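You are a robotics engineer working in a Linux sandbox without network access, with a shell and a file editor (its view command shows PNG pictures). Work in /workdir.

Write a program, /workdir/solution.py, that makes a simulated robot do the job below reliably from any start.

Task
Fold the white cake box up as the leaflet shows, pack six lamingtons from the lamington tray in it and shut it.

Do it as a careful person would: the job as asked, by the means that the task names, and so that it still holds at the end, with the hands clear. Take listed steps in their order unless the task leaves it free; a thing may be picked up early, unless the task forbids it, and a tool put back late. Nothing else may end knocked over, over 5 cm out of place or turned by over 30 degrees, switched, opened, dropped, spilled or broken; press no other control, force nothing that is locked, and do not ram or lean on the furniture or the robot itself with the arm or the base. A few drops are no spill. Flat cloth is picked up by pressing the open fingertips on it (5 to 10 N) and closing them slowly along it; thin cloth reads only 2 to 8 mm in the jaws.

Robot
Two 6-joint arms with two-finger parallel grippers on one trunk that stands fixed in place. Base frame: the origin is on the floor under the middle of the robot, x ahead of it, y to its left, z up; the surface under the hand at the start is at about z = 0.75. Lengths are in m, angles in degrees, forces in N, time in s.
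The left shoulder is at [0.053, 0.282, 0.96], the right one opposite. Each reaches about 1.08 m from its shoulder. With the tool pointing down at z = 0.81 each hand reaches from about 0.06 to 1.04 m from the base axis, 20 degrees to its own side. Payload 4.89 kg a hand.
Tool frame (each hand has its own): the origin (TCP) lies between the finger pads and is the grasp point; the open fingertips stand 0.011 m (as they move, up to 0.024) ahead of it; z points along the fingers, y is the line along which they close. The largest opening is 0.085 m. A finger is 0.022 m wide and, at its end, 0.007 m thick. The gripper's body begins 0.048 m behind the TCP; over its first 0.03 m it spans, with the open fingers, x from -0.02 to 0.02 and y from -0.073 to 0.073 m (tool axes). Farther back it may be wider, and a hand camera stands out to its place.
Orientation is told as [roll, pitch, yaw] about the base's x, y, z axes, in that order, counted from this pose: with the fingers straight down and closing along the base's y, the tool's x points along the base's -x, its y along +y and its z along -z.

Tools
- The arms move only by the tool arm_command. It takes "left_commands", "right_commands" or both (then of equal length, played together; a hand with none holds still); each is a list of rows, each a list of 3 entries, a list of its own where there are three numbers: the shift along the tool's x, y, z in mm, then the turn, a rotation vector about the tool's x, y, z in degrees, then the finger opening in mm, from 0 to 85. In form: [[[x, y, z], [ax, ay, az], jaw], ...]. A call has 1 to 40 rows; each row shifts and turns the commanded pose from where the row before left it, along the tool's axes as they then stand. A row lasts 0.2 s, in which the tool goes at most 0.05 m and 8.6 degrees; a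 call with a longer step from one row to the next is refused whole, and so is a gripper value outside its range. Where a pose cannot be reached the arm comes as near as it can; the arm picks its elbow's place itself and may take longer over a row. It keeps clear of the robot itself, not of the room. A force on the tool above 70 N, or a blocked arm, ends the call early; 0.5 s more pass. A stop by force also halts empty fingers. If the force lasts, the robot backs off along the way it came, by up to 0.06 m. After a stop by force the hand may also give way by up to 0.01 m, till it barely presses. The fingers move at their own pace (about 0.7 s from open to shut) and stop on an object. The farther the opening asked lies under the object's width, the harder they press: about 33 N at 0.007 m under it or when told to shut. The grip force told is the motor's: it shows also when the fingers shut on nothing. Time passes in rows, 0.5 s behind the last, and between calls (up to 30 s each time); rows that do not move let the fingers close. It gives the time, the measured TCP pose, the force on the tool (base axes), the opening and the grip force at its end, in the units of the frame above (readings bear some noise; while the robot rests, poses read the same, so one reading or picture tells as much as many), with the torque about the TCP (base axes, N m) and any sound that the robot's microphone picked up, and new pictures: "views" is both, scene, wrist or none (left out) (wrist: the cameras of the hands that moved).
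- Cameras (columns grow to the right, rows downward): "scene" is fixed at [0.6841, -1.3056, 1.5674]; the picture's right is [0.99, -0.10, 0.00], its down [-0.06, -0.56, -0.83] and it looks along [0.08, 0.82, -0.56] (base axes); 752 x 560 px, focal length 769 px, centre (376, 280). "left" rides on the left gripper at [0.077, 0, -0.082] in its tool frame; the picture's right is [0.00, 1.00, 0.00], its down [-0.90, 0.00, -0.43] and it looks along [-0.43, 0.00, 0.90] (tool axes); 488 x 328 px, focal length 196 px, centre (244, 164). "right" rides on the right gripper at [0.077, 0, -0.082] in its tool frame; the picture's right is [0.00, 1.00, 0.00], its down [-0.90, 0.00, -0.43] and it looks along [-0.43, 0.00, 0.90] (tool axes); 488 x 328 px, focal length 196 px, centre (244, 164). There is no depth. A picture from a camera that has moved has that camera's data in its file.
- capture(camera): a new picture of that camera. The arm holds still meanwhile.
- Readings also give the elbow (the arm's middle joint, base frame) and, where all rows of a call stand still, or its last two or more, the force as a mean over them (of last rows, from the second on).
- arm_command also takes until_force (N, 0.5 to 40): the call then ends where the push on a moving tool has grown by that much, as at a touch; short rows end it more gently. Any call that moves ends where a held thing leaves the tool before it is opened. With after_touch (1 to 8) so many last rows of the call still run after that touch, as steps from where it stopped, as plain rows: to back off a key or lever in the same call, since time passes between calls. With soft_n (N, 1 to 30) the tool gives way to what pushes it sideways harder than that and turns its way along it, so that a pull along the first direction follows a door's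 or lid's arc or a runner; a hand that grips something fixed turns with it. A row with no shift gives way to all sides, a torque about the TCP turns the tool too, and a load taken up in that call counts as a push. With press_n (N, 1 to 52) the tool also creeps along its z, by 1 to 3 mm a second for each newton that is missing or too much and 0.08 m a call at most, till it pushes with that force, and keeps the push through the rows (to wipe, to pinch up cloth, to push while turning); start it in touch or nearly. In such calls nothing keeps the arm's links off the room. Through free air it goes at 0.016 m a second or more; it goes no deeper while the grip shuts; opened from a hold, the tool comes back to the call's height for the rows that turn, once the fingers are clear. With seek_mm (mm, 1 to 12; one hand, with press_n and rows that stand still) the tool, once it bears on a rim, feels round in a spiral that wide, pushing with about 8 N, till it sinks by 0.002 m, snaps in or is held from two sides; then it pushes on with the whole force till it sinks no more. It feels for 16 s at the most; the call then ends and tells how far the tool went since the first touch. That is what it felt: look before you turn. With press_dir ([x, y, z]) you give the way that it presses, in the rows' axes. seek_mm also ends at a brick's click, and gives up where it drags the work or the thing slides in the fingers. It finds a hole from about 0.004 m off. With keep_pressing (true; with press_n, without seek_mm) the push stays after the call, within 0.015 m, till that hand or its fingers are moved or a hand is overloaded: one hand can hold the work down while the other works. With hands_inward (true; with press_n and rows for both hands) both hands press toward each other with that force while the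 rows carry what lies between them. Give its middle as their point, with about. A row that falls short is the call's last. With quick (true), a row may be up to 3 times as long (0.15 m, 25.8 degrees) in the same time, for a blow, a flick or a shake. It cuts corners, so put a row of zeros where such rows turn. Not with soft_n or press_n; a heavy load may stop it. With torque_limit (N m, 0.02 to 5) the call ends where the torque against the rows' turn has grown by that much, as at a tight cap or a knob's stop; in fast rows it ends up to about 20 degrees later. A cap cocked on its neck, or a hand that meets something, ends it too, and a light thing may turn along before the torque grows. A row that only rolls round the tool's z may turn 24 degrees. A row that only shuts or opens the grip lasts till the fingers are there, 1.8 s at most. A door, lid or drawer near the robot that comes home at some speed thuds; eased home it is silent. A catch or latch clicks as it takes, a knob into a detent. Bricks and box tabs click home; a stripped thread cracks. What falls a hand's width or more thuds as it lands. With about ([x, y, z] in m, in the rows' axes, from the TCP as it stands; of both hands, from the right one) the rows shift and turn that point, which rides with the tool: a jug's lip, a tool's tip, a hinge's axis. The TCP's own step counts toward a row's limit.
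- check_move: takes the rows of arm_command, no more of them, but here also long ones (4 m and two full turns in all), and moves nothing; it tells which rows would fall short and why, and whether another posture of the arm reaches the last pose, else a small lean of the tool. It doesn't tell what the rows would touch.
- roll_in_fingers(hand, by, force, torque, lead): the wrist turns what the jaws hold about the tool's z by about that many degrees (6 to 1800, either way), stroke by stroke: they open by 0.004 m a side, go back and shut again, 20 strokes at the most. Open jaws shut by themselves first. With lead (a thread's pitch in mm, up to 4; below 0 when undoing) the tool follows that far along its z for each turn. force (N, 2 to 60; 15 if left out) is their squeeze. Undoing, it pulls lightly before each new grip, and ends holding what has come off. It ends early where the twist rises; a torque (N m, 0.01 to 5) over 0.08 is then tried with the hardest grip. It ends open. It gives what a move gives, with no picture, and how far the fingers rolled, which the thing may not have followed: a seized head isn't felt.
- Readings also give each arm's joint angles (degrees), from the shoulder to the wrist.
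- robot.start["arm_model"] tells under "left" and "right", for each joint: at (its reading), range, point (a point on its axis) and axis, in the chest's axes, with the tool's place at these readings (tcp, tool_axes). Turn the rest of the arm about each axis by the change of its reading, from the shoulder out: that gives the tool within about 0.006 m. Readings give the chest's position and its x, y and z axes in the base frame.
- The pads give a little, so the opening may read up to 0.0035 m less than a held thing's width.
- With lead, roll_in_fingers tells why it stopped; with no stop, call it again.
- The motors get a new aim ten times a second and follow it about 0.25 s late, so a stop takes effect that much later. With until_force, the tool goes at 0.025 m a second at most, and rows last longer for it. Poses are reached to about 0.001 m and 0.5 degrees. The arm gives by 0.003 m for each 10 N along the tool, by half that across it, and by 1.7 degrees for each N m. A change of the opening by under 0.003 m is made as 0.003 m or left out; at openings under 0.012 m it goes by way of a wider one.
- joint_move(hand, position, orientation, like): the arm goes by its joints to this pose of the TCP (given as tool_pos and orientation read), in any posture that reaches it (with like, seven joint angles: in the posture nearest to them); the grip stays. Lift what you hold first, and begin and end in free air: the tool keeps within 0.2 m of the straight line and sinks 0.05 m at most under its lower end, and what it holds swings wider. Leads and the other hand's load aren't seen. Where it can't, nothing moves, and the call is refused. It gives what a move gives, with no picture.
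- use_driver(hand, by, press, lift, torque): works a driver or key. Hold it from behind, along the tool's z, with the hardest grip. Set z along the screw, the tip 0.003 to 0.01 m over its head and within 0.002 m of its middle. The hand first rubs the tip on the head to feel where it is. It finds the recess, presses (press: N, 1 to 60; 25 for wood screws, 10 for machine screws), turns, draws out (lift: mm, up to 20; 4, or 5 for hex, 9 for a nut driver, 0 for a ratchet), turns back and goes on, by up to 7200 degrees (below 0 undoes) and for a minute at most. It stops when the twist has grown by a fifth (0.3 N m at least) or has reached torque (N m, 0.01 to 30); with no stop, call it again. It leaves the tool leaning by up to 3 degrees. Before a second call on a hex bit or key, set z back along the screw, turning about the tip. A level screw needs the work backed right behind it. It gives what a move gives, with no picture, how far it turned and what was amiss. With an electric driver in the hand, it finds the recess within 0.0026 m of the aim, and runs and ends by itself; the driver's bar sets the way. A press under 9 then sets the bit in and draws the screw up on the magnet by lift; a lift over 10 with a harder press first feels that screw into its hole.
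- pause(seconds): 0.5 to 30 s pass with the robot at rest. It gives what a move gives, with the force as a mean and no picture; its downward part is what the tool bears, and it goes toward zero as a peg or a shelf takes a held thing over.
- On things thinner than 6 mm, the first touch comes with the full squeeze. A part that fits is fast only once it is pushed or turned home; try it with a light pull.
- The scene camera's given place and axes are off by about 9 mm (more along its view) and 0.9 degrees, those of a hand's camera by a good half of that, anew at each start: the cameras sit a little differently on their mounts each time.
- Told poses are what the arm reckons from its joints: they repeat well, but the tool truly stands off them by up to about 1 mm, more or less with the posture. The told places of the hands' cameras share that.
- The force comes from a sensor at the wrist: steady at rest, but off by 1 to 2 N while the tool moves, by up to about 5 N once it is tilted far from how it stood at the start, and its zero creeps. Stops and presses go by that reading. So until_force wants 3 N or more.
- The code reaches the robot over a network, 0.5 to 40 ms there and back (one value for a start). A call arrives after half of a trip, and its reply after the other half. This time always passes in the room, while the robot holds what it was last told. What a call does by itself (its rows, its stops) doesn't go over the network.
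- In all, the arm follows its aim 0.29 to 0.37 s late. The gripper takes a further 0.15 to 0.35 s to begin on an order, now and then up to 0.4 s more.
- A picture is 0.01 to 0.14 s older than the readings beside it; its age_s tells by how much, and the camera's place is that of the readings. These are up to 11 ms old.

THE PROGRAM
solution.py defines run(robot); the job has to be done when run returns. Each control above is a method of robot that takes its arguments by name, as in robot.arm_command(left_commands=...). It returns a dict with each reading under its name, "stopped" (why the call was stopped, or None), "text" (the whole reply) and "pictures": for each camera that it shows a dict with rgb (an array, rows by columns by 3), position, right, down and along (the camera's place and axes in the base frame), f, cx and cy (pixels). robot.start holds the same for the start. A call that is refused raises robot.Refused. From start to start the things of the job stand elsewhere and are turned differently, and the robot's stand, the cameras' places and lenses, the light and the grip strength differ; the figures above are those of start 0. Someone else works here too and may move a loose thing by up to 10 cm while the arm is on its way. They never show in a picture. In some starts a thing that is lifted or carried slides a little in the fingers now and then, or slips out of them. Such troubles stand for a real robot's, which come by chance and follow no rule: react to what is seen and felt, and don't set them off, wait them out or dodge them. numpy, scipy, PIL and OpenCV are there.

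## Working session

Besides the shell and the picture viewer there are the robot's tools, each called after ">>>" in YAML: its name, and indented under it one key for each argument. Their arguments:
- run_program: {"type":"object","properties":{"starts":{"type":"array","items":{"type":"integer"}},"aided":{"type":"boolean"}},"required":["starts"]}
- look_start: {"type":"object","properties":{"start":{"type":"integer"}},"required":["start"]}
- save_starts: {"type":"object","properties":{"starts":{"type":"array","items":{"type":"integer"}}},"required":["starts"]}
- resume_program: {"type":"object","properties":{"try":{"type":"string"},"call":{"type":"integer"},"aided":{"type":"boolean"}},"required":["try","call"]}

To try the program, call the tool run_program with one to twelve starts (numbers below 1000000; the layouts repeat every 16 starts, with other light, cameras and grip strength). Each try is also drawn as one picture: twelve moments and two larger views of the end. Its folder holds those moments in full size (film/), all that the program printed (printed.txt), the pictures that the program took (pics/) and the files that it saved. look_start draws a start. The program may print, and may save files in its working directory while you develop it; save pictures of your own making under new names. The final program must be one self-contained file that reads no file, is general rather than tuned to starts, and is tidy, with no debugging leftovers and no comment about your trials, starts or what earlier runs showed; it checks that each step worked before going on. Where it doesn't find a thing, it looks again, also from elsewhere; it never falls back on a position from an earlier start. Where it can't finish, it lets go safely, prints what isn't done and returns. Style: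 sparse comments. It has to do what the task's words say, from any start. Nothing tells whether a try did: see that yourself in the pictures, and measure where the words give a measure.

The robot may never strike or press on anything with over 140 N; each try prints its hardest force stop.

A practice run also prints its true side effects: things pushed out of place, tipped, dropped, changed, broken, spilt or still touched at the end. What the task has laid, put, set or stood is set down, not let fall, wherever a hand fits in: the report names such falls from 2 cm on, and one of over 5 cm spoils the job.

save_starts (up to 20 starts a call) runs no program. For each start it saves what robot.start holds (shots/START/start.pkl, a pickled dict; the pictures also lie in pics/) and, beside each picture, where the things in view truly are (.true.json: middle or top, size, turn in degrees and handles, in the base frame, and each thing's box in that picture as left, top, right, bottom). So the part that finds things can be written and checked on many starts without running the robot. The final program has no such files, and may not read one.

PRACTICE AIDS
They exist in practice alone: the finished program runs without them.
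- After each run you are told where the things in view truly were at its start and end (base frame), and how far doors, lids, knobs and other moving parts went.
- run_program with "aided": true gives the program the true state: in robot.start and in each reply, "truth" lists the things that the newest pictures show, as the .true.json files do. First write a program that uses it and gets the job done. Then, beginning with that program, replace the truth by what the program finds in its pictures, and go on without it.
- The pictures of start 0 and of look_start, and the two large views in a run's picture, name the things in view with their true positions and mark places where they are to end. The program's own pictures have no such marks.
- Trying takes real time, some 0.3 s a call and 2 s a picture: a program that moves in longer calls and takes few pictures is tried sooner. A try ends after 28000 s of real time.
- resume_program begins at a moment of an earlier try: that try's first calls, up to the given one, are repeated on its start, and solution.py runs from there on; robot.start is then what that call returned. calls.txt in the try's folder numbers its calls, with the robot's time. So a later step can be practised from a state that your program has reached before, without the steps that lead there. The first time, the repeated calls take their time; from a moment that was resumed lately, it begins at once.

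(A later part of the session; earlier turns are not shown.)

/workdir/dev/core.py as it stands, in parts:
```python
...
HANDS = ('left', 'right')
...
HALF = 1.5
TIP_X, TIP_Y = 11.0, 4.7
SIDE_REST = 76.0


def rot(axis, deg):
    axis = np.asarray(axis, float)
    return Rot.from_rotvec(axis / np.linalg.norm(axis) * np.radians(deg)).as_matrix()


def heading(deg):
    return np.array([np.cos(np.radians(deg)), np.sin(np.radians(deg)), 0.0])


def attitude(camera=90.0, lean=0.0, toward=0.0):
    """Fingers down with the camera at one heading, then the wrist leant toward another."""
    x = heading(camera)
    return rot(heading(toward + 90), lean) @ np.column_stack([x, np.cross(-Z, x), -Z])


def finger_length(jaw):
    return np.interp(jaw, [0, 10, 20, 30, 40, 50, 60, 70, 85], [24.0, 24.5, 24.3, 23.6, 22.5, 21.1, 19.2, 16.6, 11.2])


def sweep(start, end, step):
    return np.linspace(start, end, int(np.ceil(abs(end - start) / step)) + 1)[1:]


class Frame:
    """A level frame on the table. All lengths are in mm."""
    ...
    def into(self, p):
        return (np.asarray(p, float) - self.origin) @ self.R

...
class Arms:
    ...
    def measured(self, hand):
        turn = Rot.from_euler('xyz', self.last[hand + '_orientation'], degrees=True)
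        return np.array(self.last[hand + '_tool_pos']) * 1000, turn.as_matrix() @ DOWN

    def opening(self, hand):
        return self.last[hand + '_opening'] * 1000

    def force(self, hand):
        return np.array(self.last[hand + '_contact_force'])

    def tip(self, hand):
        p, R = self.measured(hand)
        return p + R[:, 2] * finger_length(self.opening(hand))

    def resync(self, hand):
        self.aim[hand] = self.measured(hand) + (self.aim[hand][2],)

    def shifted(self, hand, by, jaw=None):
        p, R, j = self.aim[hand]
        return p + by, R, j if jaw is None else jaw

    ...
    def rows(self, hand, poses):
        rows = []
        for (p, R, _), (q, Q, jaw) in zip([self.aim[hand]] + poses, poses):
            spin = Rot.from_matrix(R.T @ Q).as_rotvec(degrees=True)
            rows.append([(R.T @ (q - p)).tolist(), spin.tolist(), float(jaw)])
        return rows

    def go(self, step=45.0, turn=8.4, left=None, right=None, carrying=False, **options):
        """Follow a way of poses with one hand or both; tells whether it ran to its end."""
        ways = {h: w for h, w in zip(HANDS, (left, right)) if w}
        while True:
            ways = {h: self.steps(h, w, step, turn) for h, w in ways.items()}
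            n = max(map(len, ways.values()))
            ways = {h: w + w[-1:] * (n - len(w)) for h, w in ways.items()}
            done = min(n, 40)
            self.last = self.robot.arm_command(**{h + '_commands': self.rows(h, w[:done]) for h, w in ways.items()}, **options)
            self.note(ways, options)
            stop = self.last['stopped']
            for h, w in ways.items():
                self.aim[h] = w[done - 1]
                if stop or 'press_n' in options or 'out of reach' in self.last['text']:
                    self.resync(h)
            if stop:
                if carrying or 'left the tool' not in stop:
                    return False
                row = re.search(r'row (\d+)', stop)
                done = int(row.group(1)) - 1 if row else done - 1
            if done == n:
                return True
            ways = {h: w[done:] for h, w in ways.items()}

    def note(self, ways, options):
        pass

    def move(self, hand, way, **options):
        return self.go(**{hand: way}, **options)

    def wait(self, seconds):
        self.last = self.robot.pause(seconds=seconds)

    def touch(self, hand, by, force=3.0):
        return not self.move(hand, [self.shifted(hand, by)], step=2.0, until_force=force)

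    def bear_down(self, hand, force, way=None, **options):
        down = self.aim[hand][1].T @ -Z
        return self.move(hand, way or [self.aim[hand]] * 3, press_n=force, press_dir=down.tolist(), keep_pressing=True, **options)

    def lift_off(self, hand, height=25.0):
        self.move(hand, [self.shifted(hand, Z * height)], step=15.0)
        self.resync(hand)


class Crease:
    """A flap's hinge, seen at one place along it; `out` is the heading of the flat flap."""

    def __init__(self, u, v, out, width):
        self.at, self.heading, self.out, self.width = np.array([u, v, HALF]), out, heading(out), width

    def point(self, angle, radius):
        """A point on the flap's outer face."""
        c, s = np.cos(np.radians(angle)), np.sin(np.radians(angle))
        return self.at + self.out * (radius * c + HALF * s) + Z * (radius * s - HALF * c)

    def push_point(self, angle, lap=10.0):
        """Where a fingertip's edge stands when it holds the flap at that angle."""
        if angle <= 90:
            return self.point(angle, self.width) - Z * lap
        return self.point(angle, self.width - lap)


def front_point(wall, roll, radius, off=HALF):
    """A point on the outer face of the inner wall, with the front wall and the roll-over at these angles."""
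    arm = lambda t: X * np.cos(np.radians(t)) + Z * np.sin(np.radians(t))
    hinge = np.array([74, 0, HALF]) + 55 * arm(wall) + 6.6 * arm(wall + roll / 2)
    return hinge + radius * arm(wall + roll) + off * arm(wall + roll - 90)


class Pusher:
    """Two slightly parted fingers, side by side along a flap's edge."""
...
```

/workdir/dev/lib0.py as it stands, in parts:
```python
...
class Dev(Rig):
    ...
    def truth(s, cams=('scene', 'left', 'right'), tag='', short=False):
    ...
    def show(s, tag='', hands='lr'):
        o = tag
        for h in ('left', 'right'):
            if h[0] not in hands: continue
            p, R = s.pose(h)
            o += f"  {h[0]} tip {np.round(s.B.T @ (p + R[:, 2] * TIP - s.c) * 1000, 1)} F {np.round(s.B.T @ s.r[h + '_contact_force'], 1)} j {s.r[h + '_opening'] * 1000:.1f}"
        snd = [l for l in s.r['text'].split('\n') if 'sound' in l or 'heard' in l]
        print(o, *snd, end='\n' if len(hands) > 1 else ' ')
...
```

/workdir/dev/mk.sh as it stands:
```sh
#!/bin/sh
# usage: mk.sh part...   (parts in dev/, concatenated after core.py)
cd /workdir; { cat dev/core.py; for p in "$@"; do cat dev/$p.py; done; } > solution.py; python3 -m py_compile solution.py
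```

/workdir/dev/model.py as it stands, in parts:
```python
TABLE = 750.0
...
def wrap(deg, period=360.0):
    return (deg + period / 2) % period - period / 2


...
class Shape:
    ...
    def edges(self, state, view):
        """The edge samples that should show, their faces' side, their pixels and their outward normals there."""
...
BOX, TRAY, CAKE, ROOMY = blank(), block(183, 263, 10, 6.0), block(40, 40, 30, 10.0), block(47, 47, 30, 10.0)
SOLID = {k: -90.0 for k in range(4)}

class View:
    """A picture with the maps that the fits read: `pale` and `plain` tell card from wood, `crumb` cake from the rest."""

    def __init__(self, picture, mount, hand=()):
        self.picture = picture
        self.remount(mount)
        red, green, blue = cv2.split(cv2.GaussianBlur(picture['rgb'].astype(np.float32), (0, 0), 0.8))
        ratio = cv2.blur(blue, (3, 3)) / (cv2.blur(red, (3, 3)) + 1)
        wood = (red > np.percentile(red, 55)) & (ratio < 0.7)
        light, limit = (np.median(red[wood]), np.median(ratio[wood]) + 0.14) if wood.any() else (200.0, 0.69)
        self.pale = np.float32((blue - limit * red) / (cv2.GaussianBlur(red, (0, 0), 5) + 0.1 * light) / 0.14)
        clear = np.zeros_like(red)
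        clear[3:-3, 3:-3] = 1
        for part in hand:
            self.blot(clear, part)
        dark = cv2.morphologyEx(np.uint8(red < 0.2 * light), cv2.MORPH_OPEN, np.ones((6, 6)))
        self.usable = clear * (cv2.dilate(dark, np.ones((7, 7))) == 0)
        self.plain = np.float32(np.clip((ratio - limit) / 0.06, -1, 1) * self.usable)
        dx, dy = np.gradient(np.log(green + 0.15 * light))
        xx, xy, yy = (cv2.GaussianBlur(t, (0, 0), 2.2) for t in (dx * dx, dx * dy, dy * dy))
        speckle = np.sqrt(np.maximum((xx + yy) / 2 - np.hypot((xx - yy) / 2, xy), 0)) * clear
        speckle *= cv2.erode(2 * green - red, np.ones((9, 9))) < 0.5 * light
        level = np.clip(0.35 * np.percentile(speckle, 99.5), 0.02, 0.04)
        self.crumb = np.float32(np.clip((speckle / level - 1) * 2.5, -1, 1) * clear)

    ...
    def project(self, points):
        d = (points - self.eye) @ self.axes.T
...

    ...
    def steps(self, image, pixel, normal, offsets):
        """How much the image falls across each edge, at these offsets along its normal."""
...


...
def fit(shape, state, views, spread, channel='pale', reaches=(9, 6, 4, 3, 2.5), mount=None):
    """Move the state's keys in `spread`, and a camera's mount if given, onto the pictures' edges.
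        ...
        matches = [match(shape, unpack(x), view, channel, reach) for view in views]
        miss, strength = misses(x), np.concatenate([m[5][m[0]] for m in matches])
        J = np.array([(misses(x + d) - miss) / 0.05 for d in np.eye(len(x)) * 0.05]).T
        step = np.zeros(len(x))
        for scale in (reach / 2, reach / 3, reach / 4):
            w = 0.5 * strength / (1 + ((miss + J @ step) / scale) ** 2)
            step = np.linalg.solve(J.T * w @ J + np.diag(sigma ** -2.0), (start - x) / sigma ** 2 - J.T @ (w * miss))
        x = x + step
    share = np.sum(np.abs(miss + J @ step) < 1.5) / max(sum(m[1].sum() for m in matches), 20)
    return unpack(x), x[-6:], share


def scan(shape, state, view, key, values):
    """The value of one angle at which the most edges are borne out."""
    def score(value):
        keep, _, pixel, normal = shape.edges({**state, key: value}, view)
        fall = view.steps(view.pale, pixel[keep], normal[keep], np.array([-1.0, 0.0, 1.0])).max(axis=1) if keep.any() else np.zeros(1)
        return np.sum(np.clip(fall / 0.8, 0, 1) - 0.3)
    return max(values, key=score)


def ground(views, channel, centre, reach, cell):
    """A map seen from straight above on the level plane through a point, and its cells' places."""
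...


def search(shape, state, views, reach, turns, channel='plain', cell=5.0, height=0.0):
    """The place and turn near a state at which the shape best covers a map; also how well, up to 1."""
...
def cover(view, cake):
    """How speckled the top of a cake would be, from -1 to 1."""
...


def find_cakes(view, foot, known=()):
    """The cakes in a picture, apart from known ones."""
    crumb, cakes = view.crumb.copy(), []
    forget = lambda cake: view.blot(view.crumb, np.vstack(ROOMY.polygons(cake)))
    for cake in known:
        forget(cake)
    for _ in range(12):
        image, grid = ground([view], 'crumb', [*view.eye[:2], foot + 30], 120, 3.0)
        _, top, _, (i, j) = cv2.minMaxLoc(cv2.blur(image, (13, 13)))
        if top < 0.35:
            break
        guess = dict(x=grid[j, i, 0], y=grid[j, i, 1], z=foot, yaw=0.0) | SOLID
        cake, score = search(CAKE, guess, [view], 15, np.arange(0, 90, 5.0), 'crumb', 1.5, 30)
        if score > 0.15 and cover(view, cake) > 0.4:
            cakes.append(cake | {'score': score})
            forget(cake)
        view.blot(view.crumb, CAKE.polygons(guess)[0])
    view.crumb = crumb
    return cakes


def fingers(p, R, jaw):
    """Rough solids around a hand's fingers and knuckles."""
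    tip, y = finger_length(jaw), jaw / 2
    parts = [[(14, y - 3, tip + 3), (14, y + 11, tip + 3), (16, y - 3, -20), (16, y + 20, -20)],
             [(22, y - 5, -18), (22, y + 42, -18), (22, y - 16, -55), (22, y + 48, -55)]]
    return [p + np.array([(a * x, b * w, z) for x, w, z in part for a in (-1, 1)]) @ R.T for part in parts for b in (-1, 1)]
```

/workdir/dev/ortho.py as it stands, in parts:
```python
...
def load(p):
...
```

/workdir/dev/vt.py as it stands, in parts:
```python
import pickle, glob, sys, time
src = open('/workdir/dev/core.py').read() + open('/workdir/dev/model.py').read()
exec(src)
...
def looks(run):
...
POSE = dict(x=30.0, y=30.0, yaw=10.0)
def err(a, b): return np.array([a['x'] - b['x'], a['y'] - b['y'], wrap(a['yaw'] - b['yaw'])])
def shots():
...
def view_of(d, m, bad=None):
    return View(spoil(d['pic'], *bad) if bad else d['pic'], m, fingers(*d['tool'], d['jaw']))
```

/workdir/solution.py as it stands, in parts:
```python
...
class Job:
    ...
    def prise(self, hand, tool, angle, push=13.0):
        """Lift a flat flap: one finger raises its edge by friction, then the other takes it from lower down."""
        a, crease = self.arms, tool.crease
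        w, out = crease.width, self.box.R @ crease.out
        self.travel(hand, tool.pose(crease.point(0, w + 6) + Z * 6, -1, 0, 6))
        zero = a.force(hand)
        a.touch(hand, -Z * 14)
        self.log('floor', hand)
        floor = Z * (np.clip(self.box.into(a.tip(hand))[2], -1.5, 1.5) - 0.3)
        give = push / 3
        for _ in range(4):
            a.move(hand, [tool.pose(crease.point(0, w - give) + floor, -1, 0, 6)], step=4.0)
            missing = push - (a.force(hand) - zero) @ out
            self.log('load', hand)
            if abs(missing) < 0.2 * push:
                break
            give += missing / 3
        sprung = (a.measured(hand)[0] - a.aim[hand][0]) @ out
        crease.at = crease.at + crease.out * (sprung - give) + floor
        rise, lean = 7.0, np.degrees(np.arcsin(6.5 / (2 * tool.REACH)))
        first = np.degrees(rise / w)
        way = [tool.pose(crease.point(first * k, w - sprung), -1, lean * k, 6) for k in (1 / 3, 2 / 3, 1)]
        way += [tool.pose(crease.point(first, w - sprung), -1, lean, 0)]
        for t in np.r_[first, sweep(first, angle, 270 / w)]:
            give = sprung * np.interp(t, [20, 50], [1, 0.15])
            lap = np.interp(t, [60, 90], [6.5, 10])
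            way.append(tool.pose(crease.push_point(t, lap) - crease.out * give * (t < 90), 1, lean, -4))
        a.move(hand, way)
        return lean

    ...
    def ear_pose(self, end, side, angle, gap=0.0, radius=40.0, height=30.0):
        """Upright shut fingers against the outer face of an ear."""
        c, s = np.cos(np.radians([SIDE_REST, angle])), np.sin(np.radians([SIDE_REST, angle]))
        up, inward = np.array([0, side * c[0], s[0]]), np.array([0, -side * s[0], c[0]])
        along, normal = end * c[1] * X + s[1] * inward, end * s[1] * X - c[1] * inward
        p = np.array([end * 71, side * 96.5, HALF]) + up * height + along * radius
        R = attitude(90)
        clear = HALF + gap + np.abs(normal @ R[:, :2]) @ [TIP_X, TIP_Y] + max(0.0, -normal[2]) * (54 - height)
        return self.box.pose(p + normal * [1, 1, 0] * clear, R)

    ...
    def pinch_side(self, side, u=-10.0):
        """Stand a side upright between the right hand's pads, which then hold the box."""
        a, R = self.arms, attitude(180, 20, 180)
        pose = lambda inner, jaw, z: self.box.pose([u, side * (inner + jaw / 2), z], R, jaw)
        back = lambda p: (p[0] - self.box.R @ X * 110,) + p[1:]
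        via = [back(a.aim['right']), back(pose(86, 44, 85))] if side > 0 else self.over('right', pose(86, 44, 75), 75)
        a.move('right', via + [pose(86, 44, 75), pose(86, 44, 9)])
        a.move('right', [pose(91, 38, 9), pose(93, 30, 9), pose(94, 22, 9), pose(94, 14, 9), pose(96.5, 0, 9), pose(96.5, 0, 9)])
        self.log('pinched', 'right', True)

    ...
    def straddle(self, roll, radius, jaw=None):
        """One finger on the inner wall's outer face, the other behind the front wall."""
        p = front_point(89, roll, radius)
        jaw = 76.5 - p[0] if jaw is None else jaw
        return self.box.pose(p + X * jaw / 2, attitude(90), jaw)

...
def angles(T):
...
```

View /tmp/a.png

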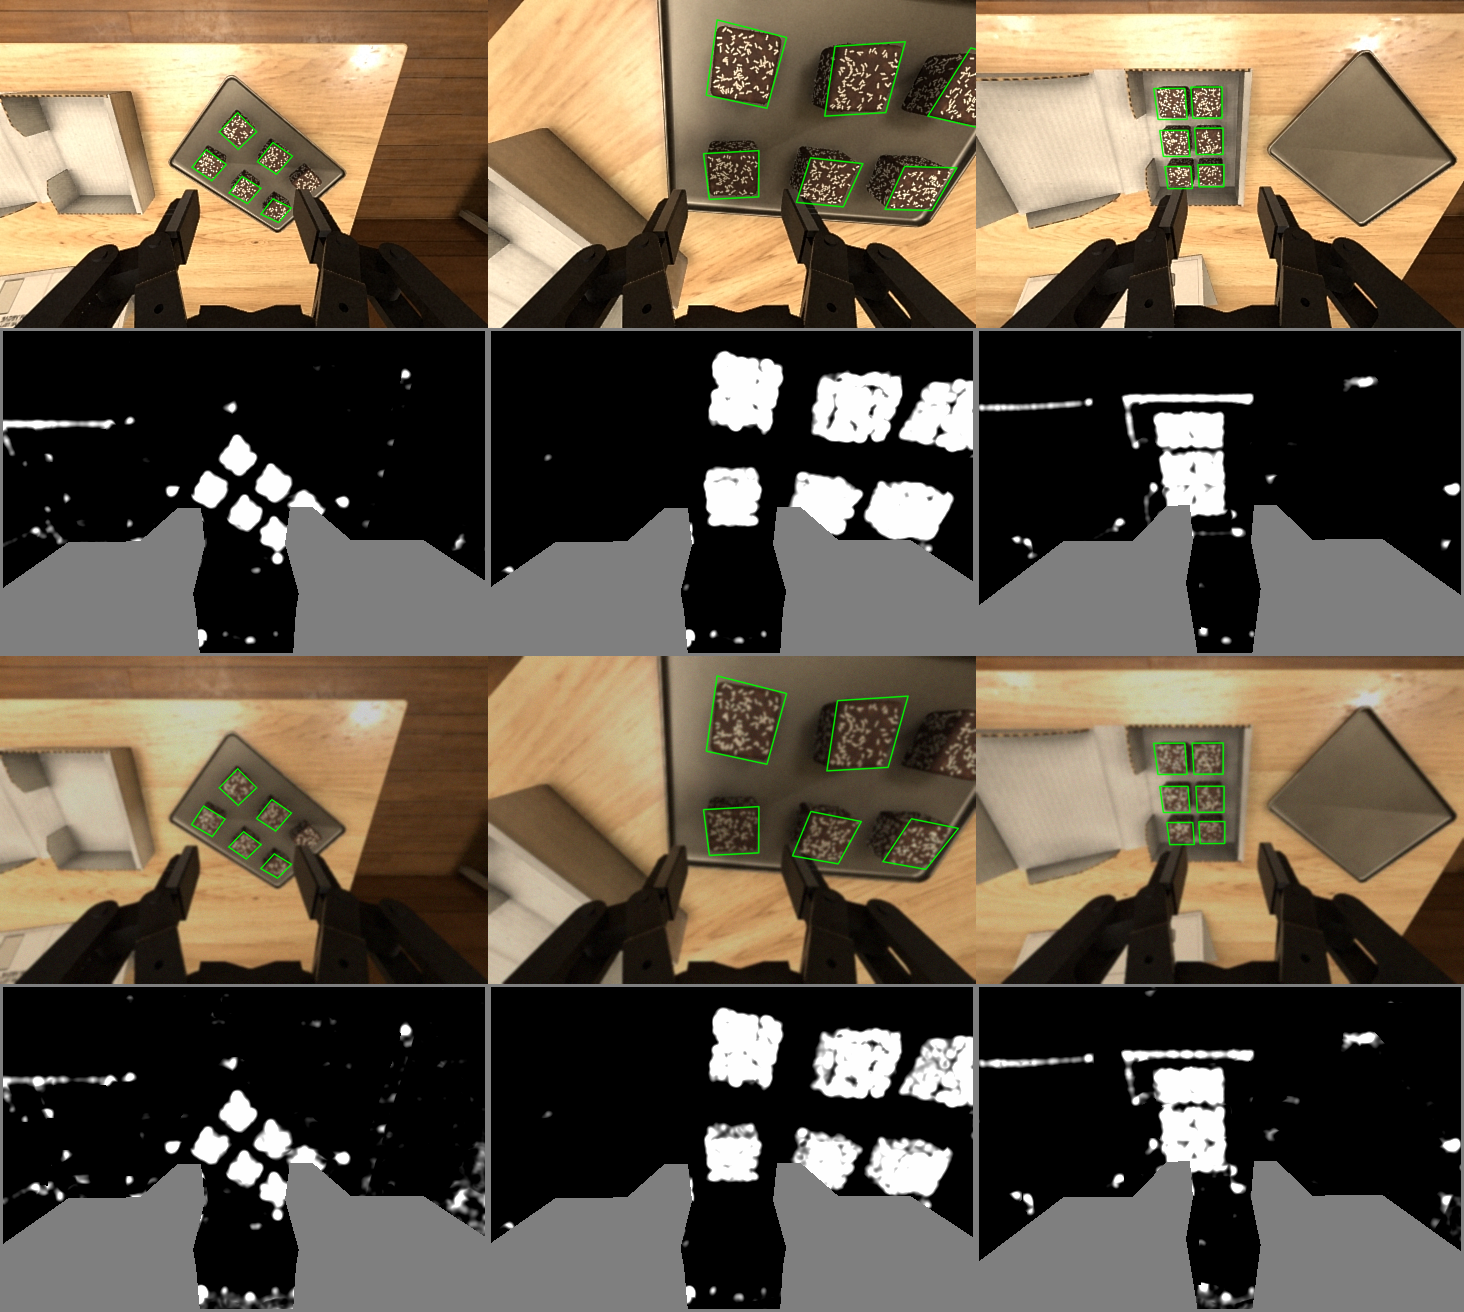

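```bash
cd /workdir; python3 - <<'EOF'
s=open('dev/model.py').read()
s=s.replace("""        dx, dy = np.gradient(""","""        self.dull = np.float32(np.clip(np.maximum((ratio - limit) / 0.06, (0.6 - red / light) / 0.1), -1, 1) * clear)
        dx, dy = np.gradient(""")
s=s.replace('''`pale` and `plain` tell card from wood, `crumb` cake from the rest.''','''`pale` and `plain` mark card, `dull` the tray, `crumb` cake.''')
open('dev/model.py','w').write(s)
EOF
cat > dev/t8.py <<'EOF'
exec(open('/workdir/dev/vt.py').read())
for n, P, b, tr, C in shots():
    st = pickle.load(open(f'/workdir/shots/{n}/start.pkl', 'rb'))
    class R: start = st
    A = Arms(R)
    hands = [p for h in HANDS for p in fingers(*A.measured(h), A.opening(h))]
    V = [View(P['scene'], np.zeros(6), hands)] + [View(P[c], np.zeros(6), fingers(*A.measured(c), 85)) for c in ('right', 'left')]
    c = np.mean([[c['x'], c['y']] for c in C], 0)
    found = [find_cakes(v, 754.0) for v in V[1:]]
    o = f'{n} cakes ' + ' '.join(f"{sum(min(np.hypot(q['x'] - k['x'], q['y'] - k['y']) for k in C) < 25 for q in F)}/{len(F)}" for F in found)
    F = sum(found, [])
    if not F: print(o); continue
    m = np.median([[q['x'], q['y']] for q in F], 0)
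    q, sc = search(TRAY, dict(x=m[0], y=m[1], z=750, yaw=0) | SOLID, V[::-1], 120, np.arange(0, 180, 4.0), 'dull')
    print(o, m - c, 'tray', np.array([q['x'], q['y']]) - c, wrap(q['yaw'] - tr['yaw'], 180) if tr else None, f'{sc:.2f}')
M = pickle.load(open('/workdir/dev/mounts.pkl', 'rb'))
for run in ('042_start0', '042_start6', '042_start3'):
    L = looks(run)
    for d in L:
        if d['tag'] in ('tcal', 'room', 'back'):
            o = f"{run} {d['tag']}"
            for m in (np.zeros(6), M[run, 'left']):
                v = view_of(d, m); T = d['tray']
                q, sc = search(TRAY, {**T, 'x': T['x'] + 52, 'y': T['y'] - 33}, [v], 130, np.arange(-89, 90, 3.0), 'dull')
                q2, _, share = fit(TRAY, q, [v], POSE, 'dull', (6, 4, 3))
                q3, _, share3 = fit(TRAY, q, [v], POSE, 'pale', (6, 4, 3))
                o += f' | {err(q, T)} {sc:.2f} {err(q2, T)} {share:.2f} {err(q3, T)} {share3:.2f}'
            print(o)
EOF
python3 dev/t8.py
```

```text
0 cakes 3/3 5/5 [-20.7 -26.6] tray [4.3 3.4] None 0.63
1 cakes 0/0 4/4 [-29.5  43.8] tray [  0.5 -11.2] None 0.50
2 cakes 4/4 6/6 [ -5.4 -14.7] tray [-0.4  0.3] None 0.74
3 cakes 2/2 6/6 [-35.9  -0.4] tray [-25.9   4.6] -1.0 0.67
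4 cakes 2/2 4/4 [-5.3 -1.9] tray [4.7 8.1] None 0.55
5 cakes 2/4 5/5 [-38.6 -20.5] tray [ 1.4 -0.5] 0.0 0.77
6 cakes 1/1 6/6 [ -9.4 -12.7] tray [5.6 2.3] None 0.62
7 cakes 2/2 5/5 [-71.2 -36.5] tray [-21.2   8.5] None 0.51
8 cakes 1/1 1/2 [-13.5  22.2] tray [-8.5  7.2] -8.0 0.32
9 cakes 0/0 4/4 [-40.7   3.5] tray [-0.7 -6.5] None 0.54
10 cakes 2/2 5/5 [-12.1 -18.2] tray [-2.1  6.8] -1.0 0.65
11 cakes 2/2 5/6 [ -7.  -13.6] tray [-2.   6.4] None 0.63
12 cakes 3/4 5/5 [-18.8 -34.4] tray [-3.8 -4.4] 0.0 0.49
13 cakes 2/2 5/5 [-18.4 -20.7] tray [ 1.6 14.3] 0.0 0.68
14 cakes 1/1 6/6 [-3.  -8.4] tray [-3.   1.6] 0.0 0.55
15 cakes 2/3 5/5 [-9.3 -5.6] tray [-4.3 -0.6] 0.0 0.69
042_start0 tcal | [-3.  2.  1.] 0.66 [-1.   0.8 -0. ] 0.85 [-2.4  6.2 -0.1] 0.88 | [-3.  2.  1.] 0.63 [ 1.7  0.1 -0.4] 0.84 [ 0.3  5.4 -0.6] 0.87
042_start0 tcal | [2. 7. 1.] 0.76 [ 3.1  4.2 -0.1] 0.85 [-0.9  8.   0.2] 0.59 | [-3.  2.  1.] 0.75 [ 2.4  1.4 -0.4] 0.86 [-1.4  5.4 -0.1] 0.62
042_start0 tcal | [2. 2. 1.] 0.80 [2.8 2.3 0.5] 0.90 [10.2  3.1  0.3] 0.69 | [2. 2. 1.] 0.78 [0.1 1.5 0. ] 0.90 [ 7.2  1.9 -0.1] 0.68
042_start0 room | [-3.  2.  1.] 0.67 [-2.6  0.2 -0.2] 0.81 [-8.  -0.2 -0.3] 0.84 | [ 2.  2. -2.] 0.66 [ 0.6 -0.9 -0.6] 0.81 [-4.6 -0.8 -0.8] 0.84
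042_start0 back | [-3.  2.  1.] 0.63 [-2.6  0.2 -0.2] 0.82 [-8.2 -0.4 -0.4] 0.83 | [ 2.  2. -2.] 0.63 [ 0.6 -0.9 -0.6] 0.81 [-4.7 -1.  -0.9] 0.84
042_start6 tcal | [-3.  2.  1.] 0.84 [-0.7  0.5 -0.4] 0.71 [-5.8  0.4 -0.6] 0.95 | [ 2.  2. -2.] 0.81 [ 1.5 -1.2 -0.4] 0.60 [-3.6 -0.9 -0.5] 0.96
042_start6 tcal | [-3.  2.  1.] 0.74 [ 3.   3.4 -0.4] 0.63 [-1.8  6.6 -0.4] 0.68 | [-3.  2.  1.] 0.71 [ 2.6  1.2 -0.4] 0.60 [-2.4  4.5 -0.4] 0.70
042_start6 tcal | [2. 2. 1.] 0.81 [ 0.5  1.3 -0.1] 0.79 [ 7.3  1.4 -0.3] 0.84 | [-3.  2. -2.] 0.82 [-2.3  1.1  0. ] 0.70 [ 4.8  1.4 -0.3] 0.84
042_start6 room | [-3.  2.  1.] 0.79 [-1.6  0.6 -0.3] 0.91 [-5.7  0.3 -0.6] 0.84 | [-3.  2.  1.] 0.78 [ 0.8 -0.1 -0.3] 0.87 [-3.2 -0.1 -0.6] 0.83
042_start6 back | [-3.  2. -2.] 0.76 [-1.8  0.5 -0.3] 0.91 [-5.7  0.2 -0.6] 0.85 | [-3.  2.  1.] 0.75 [ 0.6 -0.2 -0.3] 0.89 [-3.3 -0.3 -0.6] 0.84
042_start3 tcal | [-3.  2. -2.] 0.61 [-4.4  6.6 -0.1] 0.51 [-0.5 -0.8  0. ] 0.99 | [-3.  2. -2.] 0.70 [ 1.7  1.9 -0.2] 0.72 [-1.5  4.1 -0.8] 0.86
042_start3 tcal | [-3.  2.  1.] 0.68 [-9.3 -2.2 -0.2] 0.59 [-0.3  2.5 -0.2] 0.91 | [-3.  2. -2.] 0.81 [-0.5 -1.  -0.5] 0.81 [-0.4  6.6 -0.8] 0.70
042_start3 tcal | [ 2.  2. -2.] 0.76 [ 4.8 -4.5 -0.4] 0.57 [ 2.7  4.2 -0.3] 0.84 | [-3.  2.  1.] 0.79 [ 0.8 -0.9 -0.4] 0.92 [-1.5  5.8 -0.4] 0.80
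042_start3 room | [ 2. -3.  1.] 0.77 [ 7.4 -0.2 -0.3] 0.66 [ 0.3 -2.  -0.2] 0.99 | [ 2. -3.  1.] 0.75 [ 1.2 -0.3 -0.3] 0.97 [-2.6 -2.1 -0.2] 0.71
```

```bash
cd /workdir; cat > dev/t9.py <<'EOF'
exec(open('/workdir/dev/vt.py').read())
def colour(v, c):
    g = ground([v], 'crumb', [c['x'], c['y'], c['z'] + 30], 6, 2.5)[1]
    px = np.int32(np.clip(v.project(g).reshape(-1, 2), 0, [487, 327])); rgb = v.picture['rgb'][px[:, 1], px[:, 0]].astype(float)
    lo = rgb[rgb[:, 1] <= np.percentile(rgb[:, 1], 40)].mean(0)
    return lo[0] / lo[1], np.median(rgb[:, 1])
G, B = [], []
def go(name, v, C):
    for q in find_cakes(v, 754.0):
        d = min([np.hypot(q['x'] - k['x'], q['y'] - k['y']) for k in C] + [999])
        row = (q['score'], cover(v, q), *colour(v, q))
        if d < 25: G.append(row)
        else: print(name, int(q['x']), int(q['y']), int(d), np.round(row, 2).tolist(), v.project(np.array([q['x'], q['y'], 784])).astype(int))
for n, P, b, tr, C in shots():
    class R: start = pickle.load(open(f'/workdir/shots/{n}/start.pkl', 'rb'))
    A = Arms(R)
    for c in HANDS: go((n, c), View(P[c], np.zeros(6), fingers(*A.measured(c), 85)), C)
M = pickle.load(open('/workdir/dev/mounts.pkl', 'rb'))
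for run in ('042_start0', '042_start6', '042_start3'):
    for d in looks(run):
        if d['tag'] != 'carried': go((run, d['id'], d['tag']), view_of(d, M[run, d['hand']]), d['cakes'])
print(len(G), np.percentile(G, [0, 2, 50, 98, 100], axis=0).round(2).tolist())
EOF
python3 dev/t9.py
```

```text
(5, 'right') 749 23 26 [0.34, 1.0, 1.6, 45.0] [389 211]
(5, 'right') 698 74 36 [0.22, 0.97, 1.64, 38.0] [421 191]
(8, 'left') 804 346 43 [0.28, 0.99, 1.36, 40.0] [183 257]
(11, 'left') 778 221 39 [0.26, 1.0, 1.35, 55.0] [232 224]
(12, 'right') 750 176 25 [0.16, 1.0, 1.36, 114.0] [400 211]
(15, 'right') 758 252 25 [0.24, 0.75, 1.29, 73.0] [413 215]
('042_start0', 19, 'held') 727 -127 234 [0.41, 0.9, 1.08, 43.0] [360 143]
('042_start0', 19, 'held') 779 -52 168 [0.25, 0.67, 1.11, 26.0] [397 170]
('042_start0', 19, 'held') 721 -63 170 [0.24, 0.62, 1.15, 26.0] [402 138]
('042_start0', 19, 'held') 811 0 136 [0.2, 0.49, 1.14, 30.0] [422 185]
('042_start0', 20, 'sides') 778 -46 161 [0.28, 0.69, 1.18, 43.0] [419 190]
('042_start0', 20, 'sides') 728 -126 233 [0.38, 0.61, 1.06, 36.0] [371 162]
('042_start0', 21, 'back ears') 729 -122 229 [0.35, 0.67, 1.1, 30.0] [390 158]
('042_start0', 21, 'back ears') 777 -36 152 [0.24, 0.78, 1.18, 40.0] [443 186]
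('042_start0', 22, 'held front') 732 20 86 [0.34, 0.74, 1.13, 31.0] [431 156]
('042_start0', 22, 'held front') 780 98 54 [0.19, 0.64, 1.11, 37.0] [475 184]
('042_start0', 23, 'ears') 715 84 25 [0.28, 0.96, 1.36, 22.0] [468 144]
('042_start0', 23, 'ears') 733 13 93 [0.36, 0.74, 1.15, 29.0] [408 159]
('042_start0', 23, 'ears') 781 90 56 [0.22, 0.7, 1.16, 31.0] [452 188]
('042_start0', 27, 'rolled') 805 196 33 [0.23, 0.83, 1.46, 47.0] [476 191]
('042_start0', 29, 'lid held') 766 -119 230 [0.3, 0.86, 1.16, 35.0] [410 187]
('042_start0', 29, 'lid held') 719 -200 307 [0.38, 0.73, 1.11, 35.0] [362 157]
('042_start0', 30, 'wings') 767 -120 230 [0.28, 0.77, 1.15, 36.0] [410 188]
('042_start0', 30, 'wings') 720 -204 311 [0.35, 0.6, 1.11, 36.0] [359 158]
('042_start0', 31, 'flap') 720 -203 310 [0.37, 0.67, 1.09, 33.0] [361 157]
('042_start0', 31, 'flap') 763 -123 233 [0.3, 0.71, 1.13, 44.0] [409 185]
('042_start6', 14, 'lcal1') 772 213 27 [0.4, 0.99, 1.4, 31.0] [464 162]
('042_start6', 14, 'lcal1') 735 142 31 [0.36, 0.98, 1.38, 28.0] [428 142]
('042_start6', 18, 'held') 727 -131 236 [0.37, 0.75, 1.21, 41.0] [366 145]
('042_start6', 18, 'held') 769 -59 174 [0.29, 0.88, 1.37, 32.0] [407 167]
('042_start6', 18, 'held') 824 3 151 [0.22, 0.45, 1.38, 36.0] [434 194]
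('042_start6', 22, 'ears') 701 60 45 [0.19, 0.74, 2.99, 16.0] [470 137]
('042_start6', 22, 'ears') 788 90 77 [0.25, 0.43, 1.6, 26.0] [463 197]
('042_start6', 25, 'pinched') 699 236 33 [0.19, 0.84, 1.35, 33.0] [471 131]
('042_start6', 28, 'lid held') 763 -123 234 [0.3, 0.65, 1.36, 29.0] [417 189]
('042_start6', 28, 'lid held') 718 -199 304 [0.41, 0.44, 1.22, 34.0] [369 159]
('042_start6', 29, 'wings') 765 -123 234 [0.3, 0.58, 1.37, 27.0] [419 191]
('042_start6', 30, 'flap') 767 -123 235 [0.31, 0.61, 1.36, 27.0] [418 192]
('042_start6', 55, 'end') 768 -246 999 [0.27, 0.57, 1.31, 165.0] [300 209]
('042_start3', 10, 'cal4') 1025 13 209 [0.17, 0.5, 1.31, 136.0] [312 302]
('042_start3', 14, 'dragged') 836 103 32 [0.17, 0.67, 1.57, 41.0] [434 214]
('042_start3', 16, 'lcal2') 589 -320 517 [0.25, 0.47, 1.43, 88.0] [197 220]
('042_start3', 17, 'lcal4') 769 125 35 [0.27, 1.0, 1.35, 48.0] [262 280]
('042_start3', 19, 'held') 720 -130 294 [0.36, 0.8, 1.19, 49.0] [355 146]
('042_start3', 19, 'held') 750 -62 220 [0.25, 0.55, 1.22, 64.0] [388 164]
('042_start3', 20, 'sides') 723 -126 288 [0.38, 0.63, 1.19, 41.0] [366 163]
('042_start3', 20, 'sides') 768 -52 203 [0.3, 0.51, 1.31, 72.0] [405 192]
('042_start3', 21, 'back ears') 721 -123 287 [0.38, 0.61, 1.21, 36.0] [383 160]
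('042_start3', 21, 'back ears') 761 -42 197 [0.28, 0.59, 1.3, 43.0] [427 187]
('042_start3', 22, 'held front') 737 33 133 [0.32, 0.5, 1.2, 68.0] [425 175]
('042_start3', 27, 'rolled') 800 196 34 [0.41, 0.98, 1.3, 44.0] [464 218]
('042_start3', 29, 'lid held') 723 -203 359 [0.41, 0.69, 1.22, 48.0] [356 162]
('042_start3', 29, 'lid held') 765 -134 280 [0.31, 0.72, 1.21, 56.0] [395 188]
('042_start3', 30, 'wings') 768 -133 278 [0.3, 0.77, 1.23, 56.0] [394 189]
('042_start3', 30, 'wings') 724 -205 361 [0.42, 0.64, 1.21, 43.0] [353 162]
('042_start3', 31, 'flap') 725 -203 358 [0.39, 0.73, 1.2, 41.0] [357 161]
('042_start3', 31, 'flap') 767 -132 278 [0.3, 0.76, 1.21, 57.0] [397 187]
471 [[0.19, 0.41, 1.15, 31.0], [0.22, 0.55, 1.21, 40.6], [0.55, 0.99, 1.36, 79.0], [0.74, 1.0, 1.55, 121.6], [0.78, 1.0, 1.89, 152.0]]
```

```bash
cd /workdir; cp dev/job.py dev/job_aided.py; cp dev/core.py dev/core_aided.py; cp dev/dbg.py dev/dbg_aided.py
python3 - <<'EOF'
s=open('dev/core.py').read()
s=s.replace('''SIDE_REST = 76.0

''','''SIDE_REST = 76.0
HOLDING = 1.2


class Failed(Exception):
    pass


def check(ok, why):
    if not ok:
        raise Failed(why)

''')
old=s[s.index("    def go("):s.index("    def move(")]
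new='''    def go(self, step=45.0, turn=8.4, left=None, right=None, carrying=False, **options):
        """Follow a way of poses with one hand or both; tells whether it ran to its end without a touch."""
        ways = {h: w for h, w in zip(HANDS, (left, right)) if w}
        while True:
            ways = {h: self.steps(h, w, step, turn) for h, w in ways.items()}
            n = max(map(len, ways.values()))
            ways = {h: w + w[-1:] * (n - len(w)) for h, w in ways.items()}
            done = min(n, 40)
            self.last = self.robot.arm_command(**{h + '_commands': self.rows(h, w[:done]) for h, w in ways.items()}, **options)
            stop = self.last['stopped']
            for h, w in ways.items():
                self.aim[h] = w[done - 1]
                if stop or 'press_n' in options or 'out of reach' in self.last['text']:
                    self.resync(h)
            check(not carrying or max(map(self.grip, ways)) > HOLDING, 'a lamington slipped')
            if stop:
                if 'as was asked' in stop:
                    return False
                row = re.search(r'row (\\d+)', stop)
                check(row and 'left the tool' in stop, stop)
                done = int(row.group(1)) - 1
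            if done == n:
                return True
            ways = {h: w[done:] for h, w in ways.items()}

'''
s=s.replace(old,new)
s=s.replace('''    def tip(self, hand):''','''    def grip(self, hand):
        return self.last[hand + '_gripper_force']

    def tip(self, hand):''')
old=s[s.index("    def lift_off("):s.index("class Crease")]
s=s.replace(old,'''    def rise(self, hand, height, step=10.0):
        self.move(hand, [self.shifted(hand, Z * height)], step=step)
        self.resync(hand)


''')
open('dev/core.py','w').write(s)

s=open('dev/model.py').read()
s=s.replace('''def scan(shape, state, view, key, values):
    """The value of one angle at which the most edges are borne out."""
    def score(value):
        keep, _, pixel, normal = shape.edges({**state, key: value}, view)
        fall = view.steps(view.pale, pixel[keep], normal[keep], np.array([-1.0, 0.0, 1.0])).max(axis=1) if keep.any() else np.zeros(1)
        return np.sum(np.clip(fall / 0.8, 0, 1) - 0.3)
    return max(values, key=score)
''','''def scan(shape, state, view, key):
    """The value of one angle at which the most edges are borne out."""
    def score(angle):
        keep, _, pixel, normal = shape.edges({**state, key: angle}, view)
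        fall = view.steps(view.pale, pixel, normal, np.array([-1.0, 0.0, 1.0])).max(axis=1)
        return np.sum(np.clip(fall[keep] / 0.8, 0, 1) - 0.3) - min(2.0, 0.1 * abs(angle - state.get(key, 0.0)))
    return max(np.arange(0, 112, 2.0), key=score)
''')
s=s.replace("for m in matches), 20)","for m in matches), 50)")
s=s.replace("""        if score > 0.15 and cover(view, cake) > 0.4:
            cakes.append(cake | {'score': score})""","""        if score > 0.17 and cover(view, cake) > 0.6:
            cakes.append(cake)""")
old=s[s.index("def fingers("):]
new='''def hand_parts(p, R, jaw, whole):
    """Rough solids around a hand's fingers and knuckles, and perhaps its body."""
    tip, y = finger_length(jaw), jaw / 2
    parts = [[(14, y - 3, tip + 3), (14, y + 11, tip + 3), (16, y - 3, -20), (16, y + 20, -20)],
             [(22, y - 5, -18), (22, y + 42, -18), (22, y - 16, -55), (22, y + 48, -55)]]
    parts = [[(a * x, b * w, z) for x, w, z in part for a in (-1, 1)] for part in parts for b in (-1, 1)]
    if whole:
        parts.append([(x, w, z) for x in (-45, 45) for w in (-55, 55) for z in (-45, -200)])
        parts.append([(x, w, z) for x in (45, 105) for w in (-28, 28) for z in (-65, -130)])
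    return [p + np.array(part) @ R.T for part in parts]


def frame(state):
    return Frame(state['x'], state['y'], state['z'], state['yaw'])


def stand(place, **more):
    return dict(zip('xyz', place.origin), yaw=place.yaw, **more)


class Sight:
    """What is known of the box, the tray and the hand cameras' mounts."""

    def __init__(self, arms):
        self.arms, self.mounts = arms, {}
        self.box = self.tray = None
        self.springy = set()

    def view(self, camera):
        a = self.arms
        picture = a.robot.capture(camera=camera)['pictures'][camera]
        hands = [part for h in HANDS for part in hand_parts(*a.measured(h), a.opening(h), h != camera)]
        return View(picture, self.mounts.get(camera, np.zeros(6)), hands)

    def survey(self, scene, views):
        """Find the flat box and the full tray anywhere ahead."""
        middle = Frame(750, 0, TABLE, 0)
        self.box, score = search(BOX, stand(middle), views + [scene], 500, np.arange(0, 360, 4.0))
        cakes = np.array([frame(cake).origin for view in views for cake in find_cakes(view, TABLE + 4)])
        if score < 0.35 or not len(cakes):
            return False
        x, y, _ = cakes[np.argmin(np.linalg.norm(cakes[:, None] - cakes, axis=2).sum(axis=1))]
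        self.tray, score = search(TRAY, stand(Frame(x, y, TABLE, 0)) | SOLID, views + [scene], 130, np.arange(0, 180, 4.0), 'dull')
        return score > 0.3

    def fit(self, shape, state, hand, view, angles=(), **options):
        """Until a camera is calibrated, its mount may give as well."""
        mount = None if hand in self.mounts else np.zeros(6)
        state, _, share = fit(shape, state, [view], POSE | dict.fromkeys(angles, 6.0), mount=mount, **options)
        return state, share

    def calibrate(self, hand, views):
        state, mount, share = fit(BOX, self.box, views, POSE, reaches=(12, 9, 6, 4, 3, 2.5, 2.5), mount=np.zeros(6))
        check(share > 0.65, 'the views of the flat box disagree')
        self.box, self.mounts[hand] = state, mount

    def find_tray(self, hand, view):
        guess, score = search(TRAY, self.tray, [view], 130, np.arange(-90, 90, 3.0), 'dull')
        state, share = self.fit(TRAY, guess, hand, view, channel='dull')
        if score > 0.4 and share > 0.45:
            self.tray = state
        return self.tray is state

    def find_box(self, hand, view, folds=(), guesses=()):
        """Follow the box from its last state: the angles in `folds` are measured anew, `guesses` are other likely angles."""
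        starts = [self.box] + [self.box | guess for guess in guesses]
        starts += [search(BOX, start, [view], 130, np.arange(-45, 46, 3.0))[0] for start in starts]
        fits = [self.fit(BOX, start, hand, view, self.springy) for start in starts]
        state, share = max(fits, key=lambda f: f[1] + 0.04 * (f is fits[0]))
        for key in folds:
            angle = scan(BOX, state, view, key)
            if abs(angle - state.get(key, 0.0)) > 12:
                state, share = self.fit(BOX, state | {key: angle}, hand, view, self.springy)
        if share > 0.45:
            self.box = state
        return self.box is state


'''
s=s.replace(old,new)
s=s.replace("SOLID = {k: -90.0 for k in range(4)}","SOLID = dict.fromkeys(range(4), -90.0)\nPOSE = dict(x=30.0, y=30.0, yaw=10.0)")
open('dev/model.py','w').write(s)
s=open('dev/vt.py').read()
s=s.replace("fingers(*d['tool'], d['jaw'])","hand_parts(*d['tool'], d['jaw'], False)")
open('dev/vt.py','w').write(s)
EOF
cat > dev/job.py <<'EOF'
FOLD_AT, PACK_AT = Frame(710, -200, TABLE, 90), Frame(710, -85, TABLE, 90)
REST = {'left': Frame(620, 230, TABLE, 180), 'right': Frame(620, -470, TABLE, 180)}
OTHER = dict(zip(HANDS, HANDS[::-1]))
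SLOTS = [(u, v) for u in (-31, 20) for v in (-57, 0, 57)]
SIDES, WINGS = ([(name, side) for side in (-1, 1)] for name in ('side', 'wing'))
LOCKED = {'front': 90.0, 'ridge': 87.0, 'inner': 92.0} | dict.fromkeys(SIDES + [('ear', s, e) for s in (-1, 1) for e in (-1, 1)], 89.0)
AJAR = [dict(back=back, lid=lid) for back, lid in ((25, 0), (38, 15), (50, 30), (50, 50), (70, 55), (90, 55), (90, 72))]


def near(a, b, shift=12.0, turn=4.0):
    return np.linalg.norm(a.origin - b.origin) < shift and abs(wrap(a.yaw - b.yaw)) < turn


class Job:
    """The box's frame has u toward its front wall and v toward its right side."""

    def __init__(self, robot):
        self.arms = Arms(robot)
        self.sight = Sight(self.arms)
        self.place, self.locked = FOLD_AT, False
        self.floor = self.tray_shift = 0.0

    @property
    def box(self):
        return frame(self.sight.box)

    @property
    def tray(self):
        return frame(self.sight.tray)

    def angle(self, key):
        return self.sight.box.get(key, 0.0)

    def expect(self, angles):
        self.sight.box = self.sight.box | angles

    def over(self, hand, goal, height=110.0):
        """A way up and across to above a pose."""
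        level = TABLE + height + 24
        up = self.arms.shifted(hand, Z * max(0.0, level - self.arms.aim[hand][0][2]))
        return [up, (np.r_[goal[0][:2], max(level, goal[0][2])],) + goal[1:]]

    def travel(self, hand, goal, height=110.0):
        a = self.arms
        way = self.over(hand, goal, height)
        for part in [way] + [[goal]] * int(way[-1][0][2] > goal[0][2]):
            a.move(hand, part)
            a.resync(hand)

    def let_go(self, hand, jaw=30.0):
        a = self.arms
        a.move(hand, [a.shifted(hand, 0, jaw)])
        a.rise(hand, 70, 45)

    def clear_hands(self):
        a = self.arms
        for hand in HANDS:
            if a.tip(hand)[2] < TABLE + 130:
                if a.opening(hand) > 1.5 and a.grip(hand) > HOLDING:
                    a.move(hand, [a.shifted(hand, 0, min(85.0, a.opening(hand) + 16))])
                a.rise(hand, 40)
        a.go(**{hand: self.over(hand, REST[hand].pose([0, 0, 230], attitude(0), 85), 170) for hand in HANDS})
        for hand in HANDS:
            a.resync(hand)

    def view(self, hand, place, at, camera):
        goal = place.pose(at, attitude(camera), 85)
        if np.linalg.norm(goal[0] - self.arms.aim[hand][0]) > 15 or self.arms.aim[hand][2] < 85:
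            self.travel(hand, goal, 140)
        return self.sight.view(hand)

    def look(self, hand, u, z=180.0, camera=90.0, **what):
        """Find the box again, from elsewhere if need be."""
        for du, dv, dz in ((0, 0, 0), (0, 0, 80), (0, 70, 60), (0, -50, 60)):
            view = self.view(hand, self.box, heading(camera) * 15 + [u + du, dv, z + dz], camera)
            if self.sight.find_box(hand, view, **what):
                return view
        raise Failed('the box is not to be seen')

    def look_at_tray(self):
        for camera, z in ((180, 210), (130, 260), (220, 300)):
            view = self.view('left', Frame(*self.tray.origin, 0), heading(camera) * 55 + Z * z, camera)
            if self.sight.find_tray('left', view):
                return view
        raise Failed('the tray is not to be seen')

    def find_things(self):
        a, sight = self.arms, self.sight
        views = [sight.view(hand) for hand in HANDS]
        for y in (320, 170, 470, None):
            if sight.survey(sight.view('scene'), views):
                return
            check(y, 'the box and the tray are not to be seen')
            a.go(**{hand: [Frame(660, side * y, TABLE, 180).pose([0, 0, 280], attitude(0), 85)] for hand, side in zip(HANDS, (1, -1))})
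            views += [sight.view(hand) for hand in HANDS]

    def tray_edge(self):
        return min(self.tray.out([x, y, 0])[1] for x in (-95, 95) for y in (-135, 135))

    def slide_tray(self, shift):
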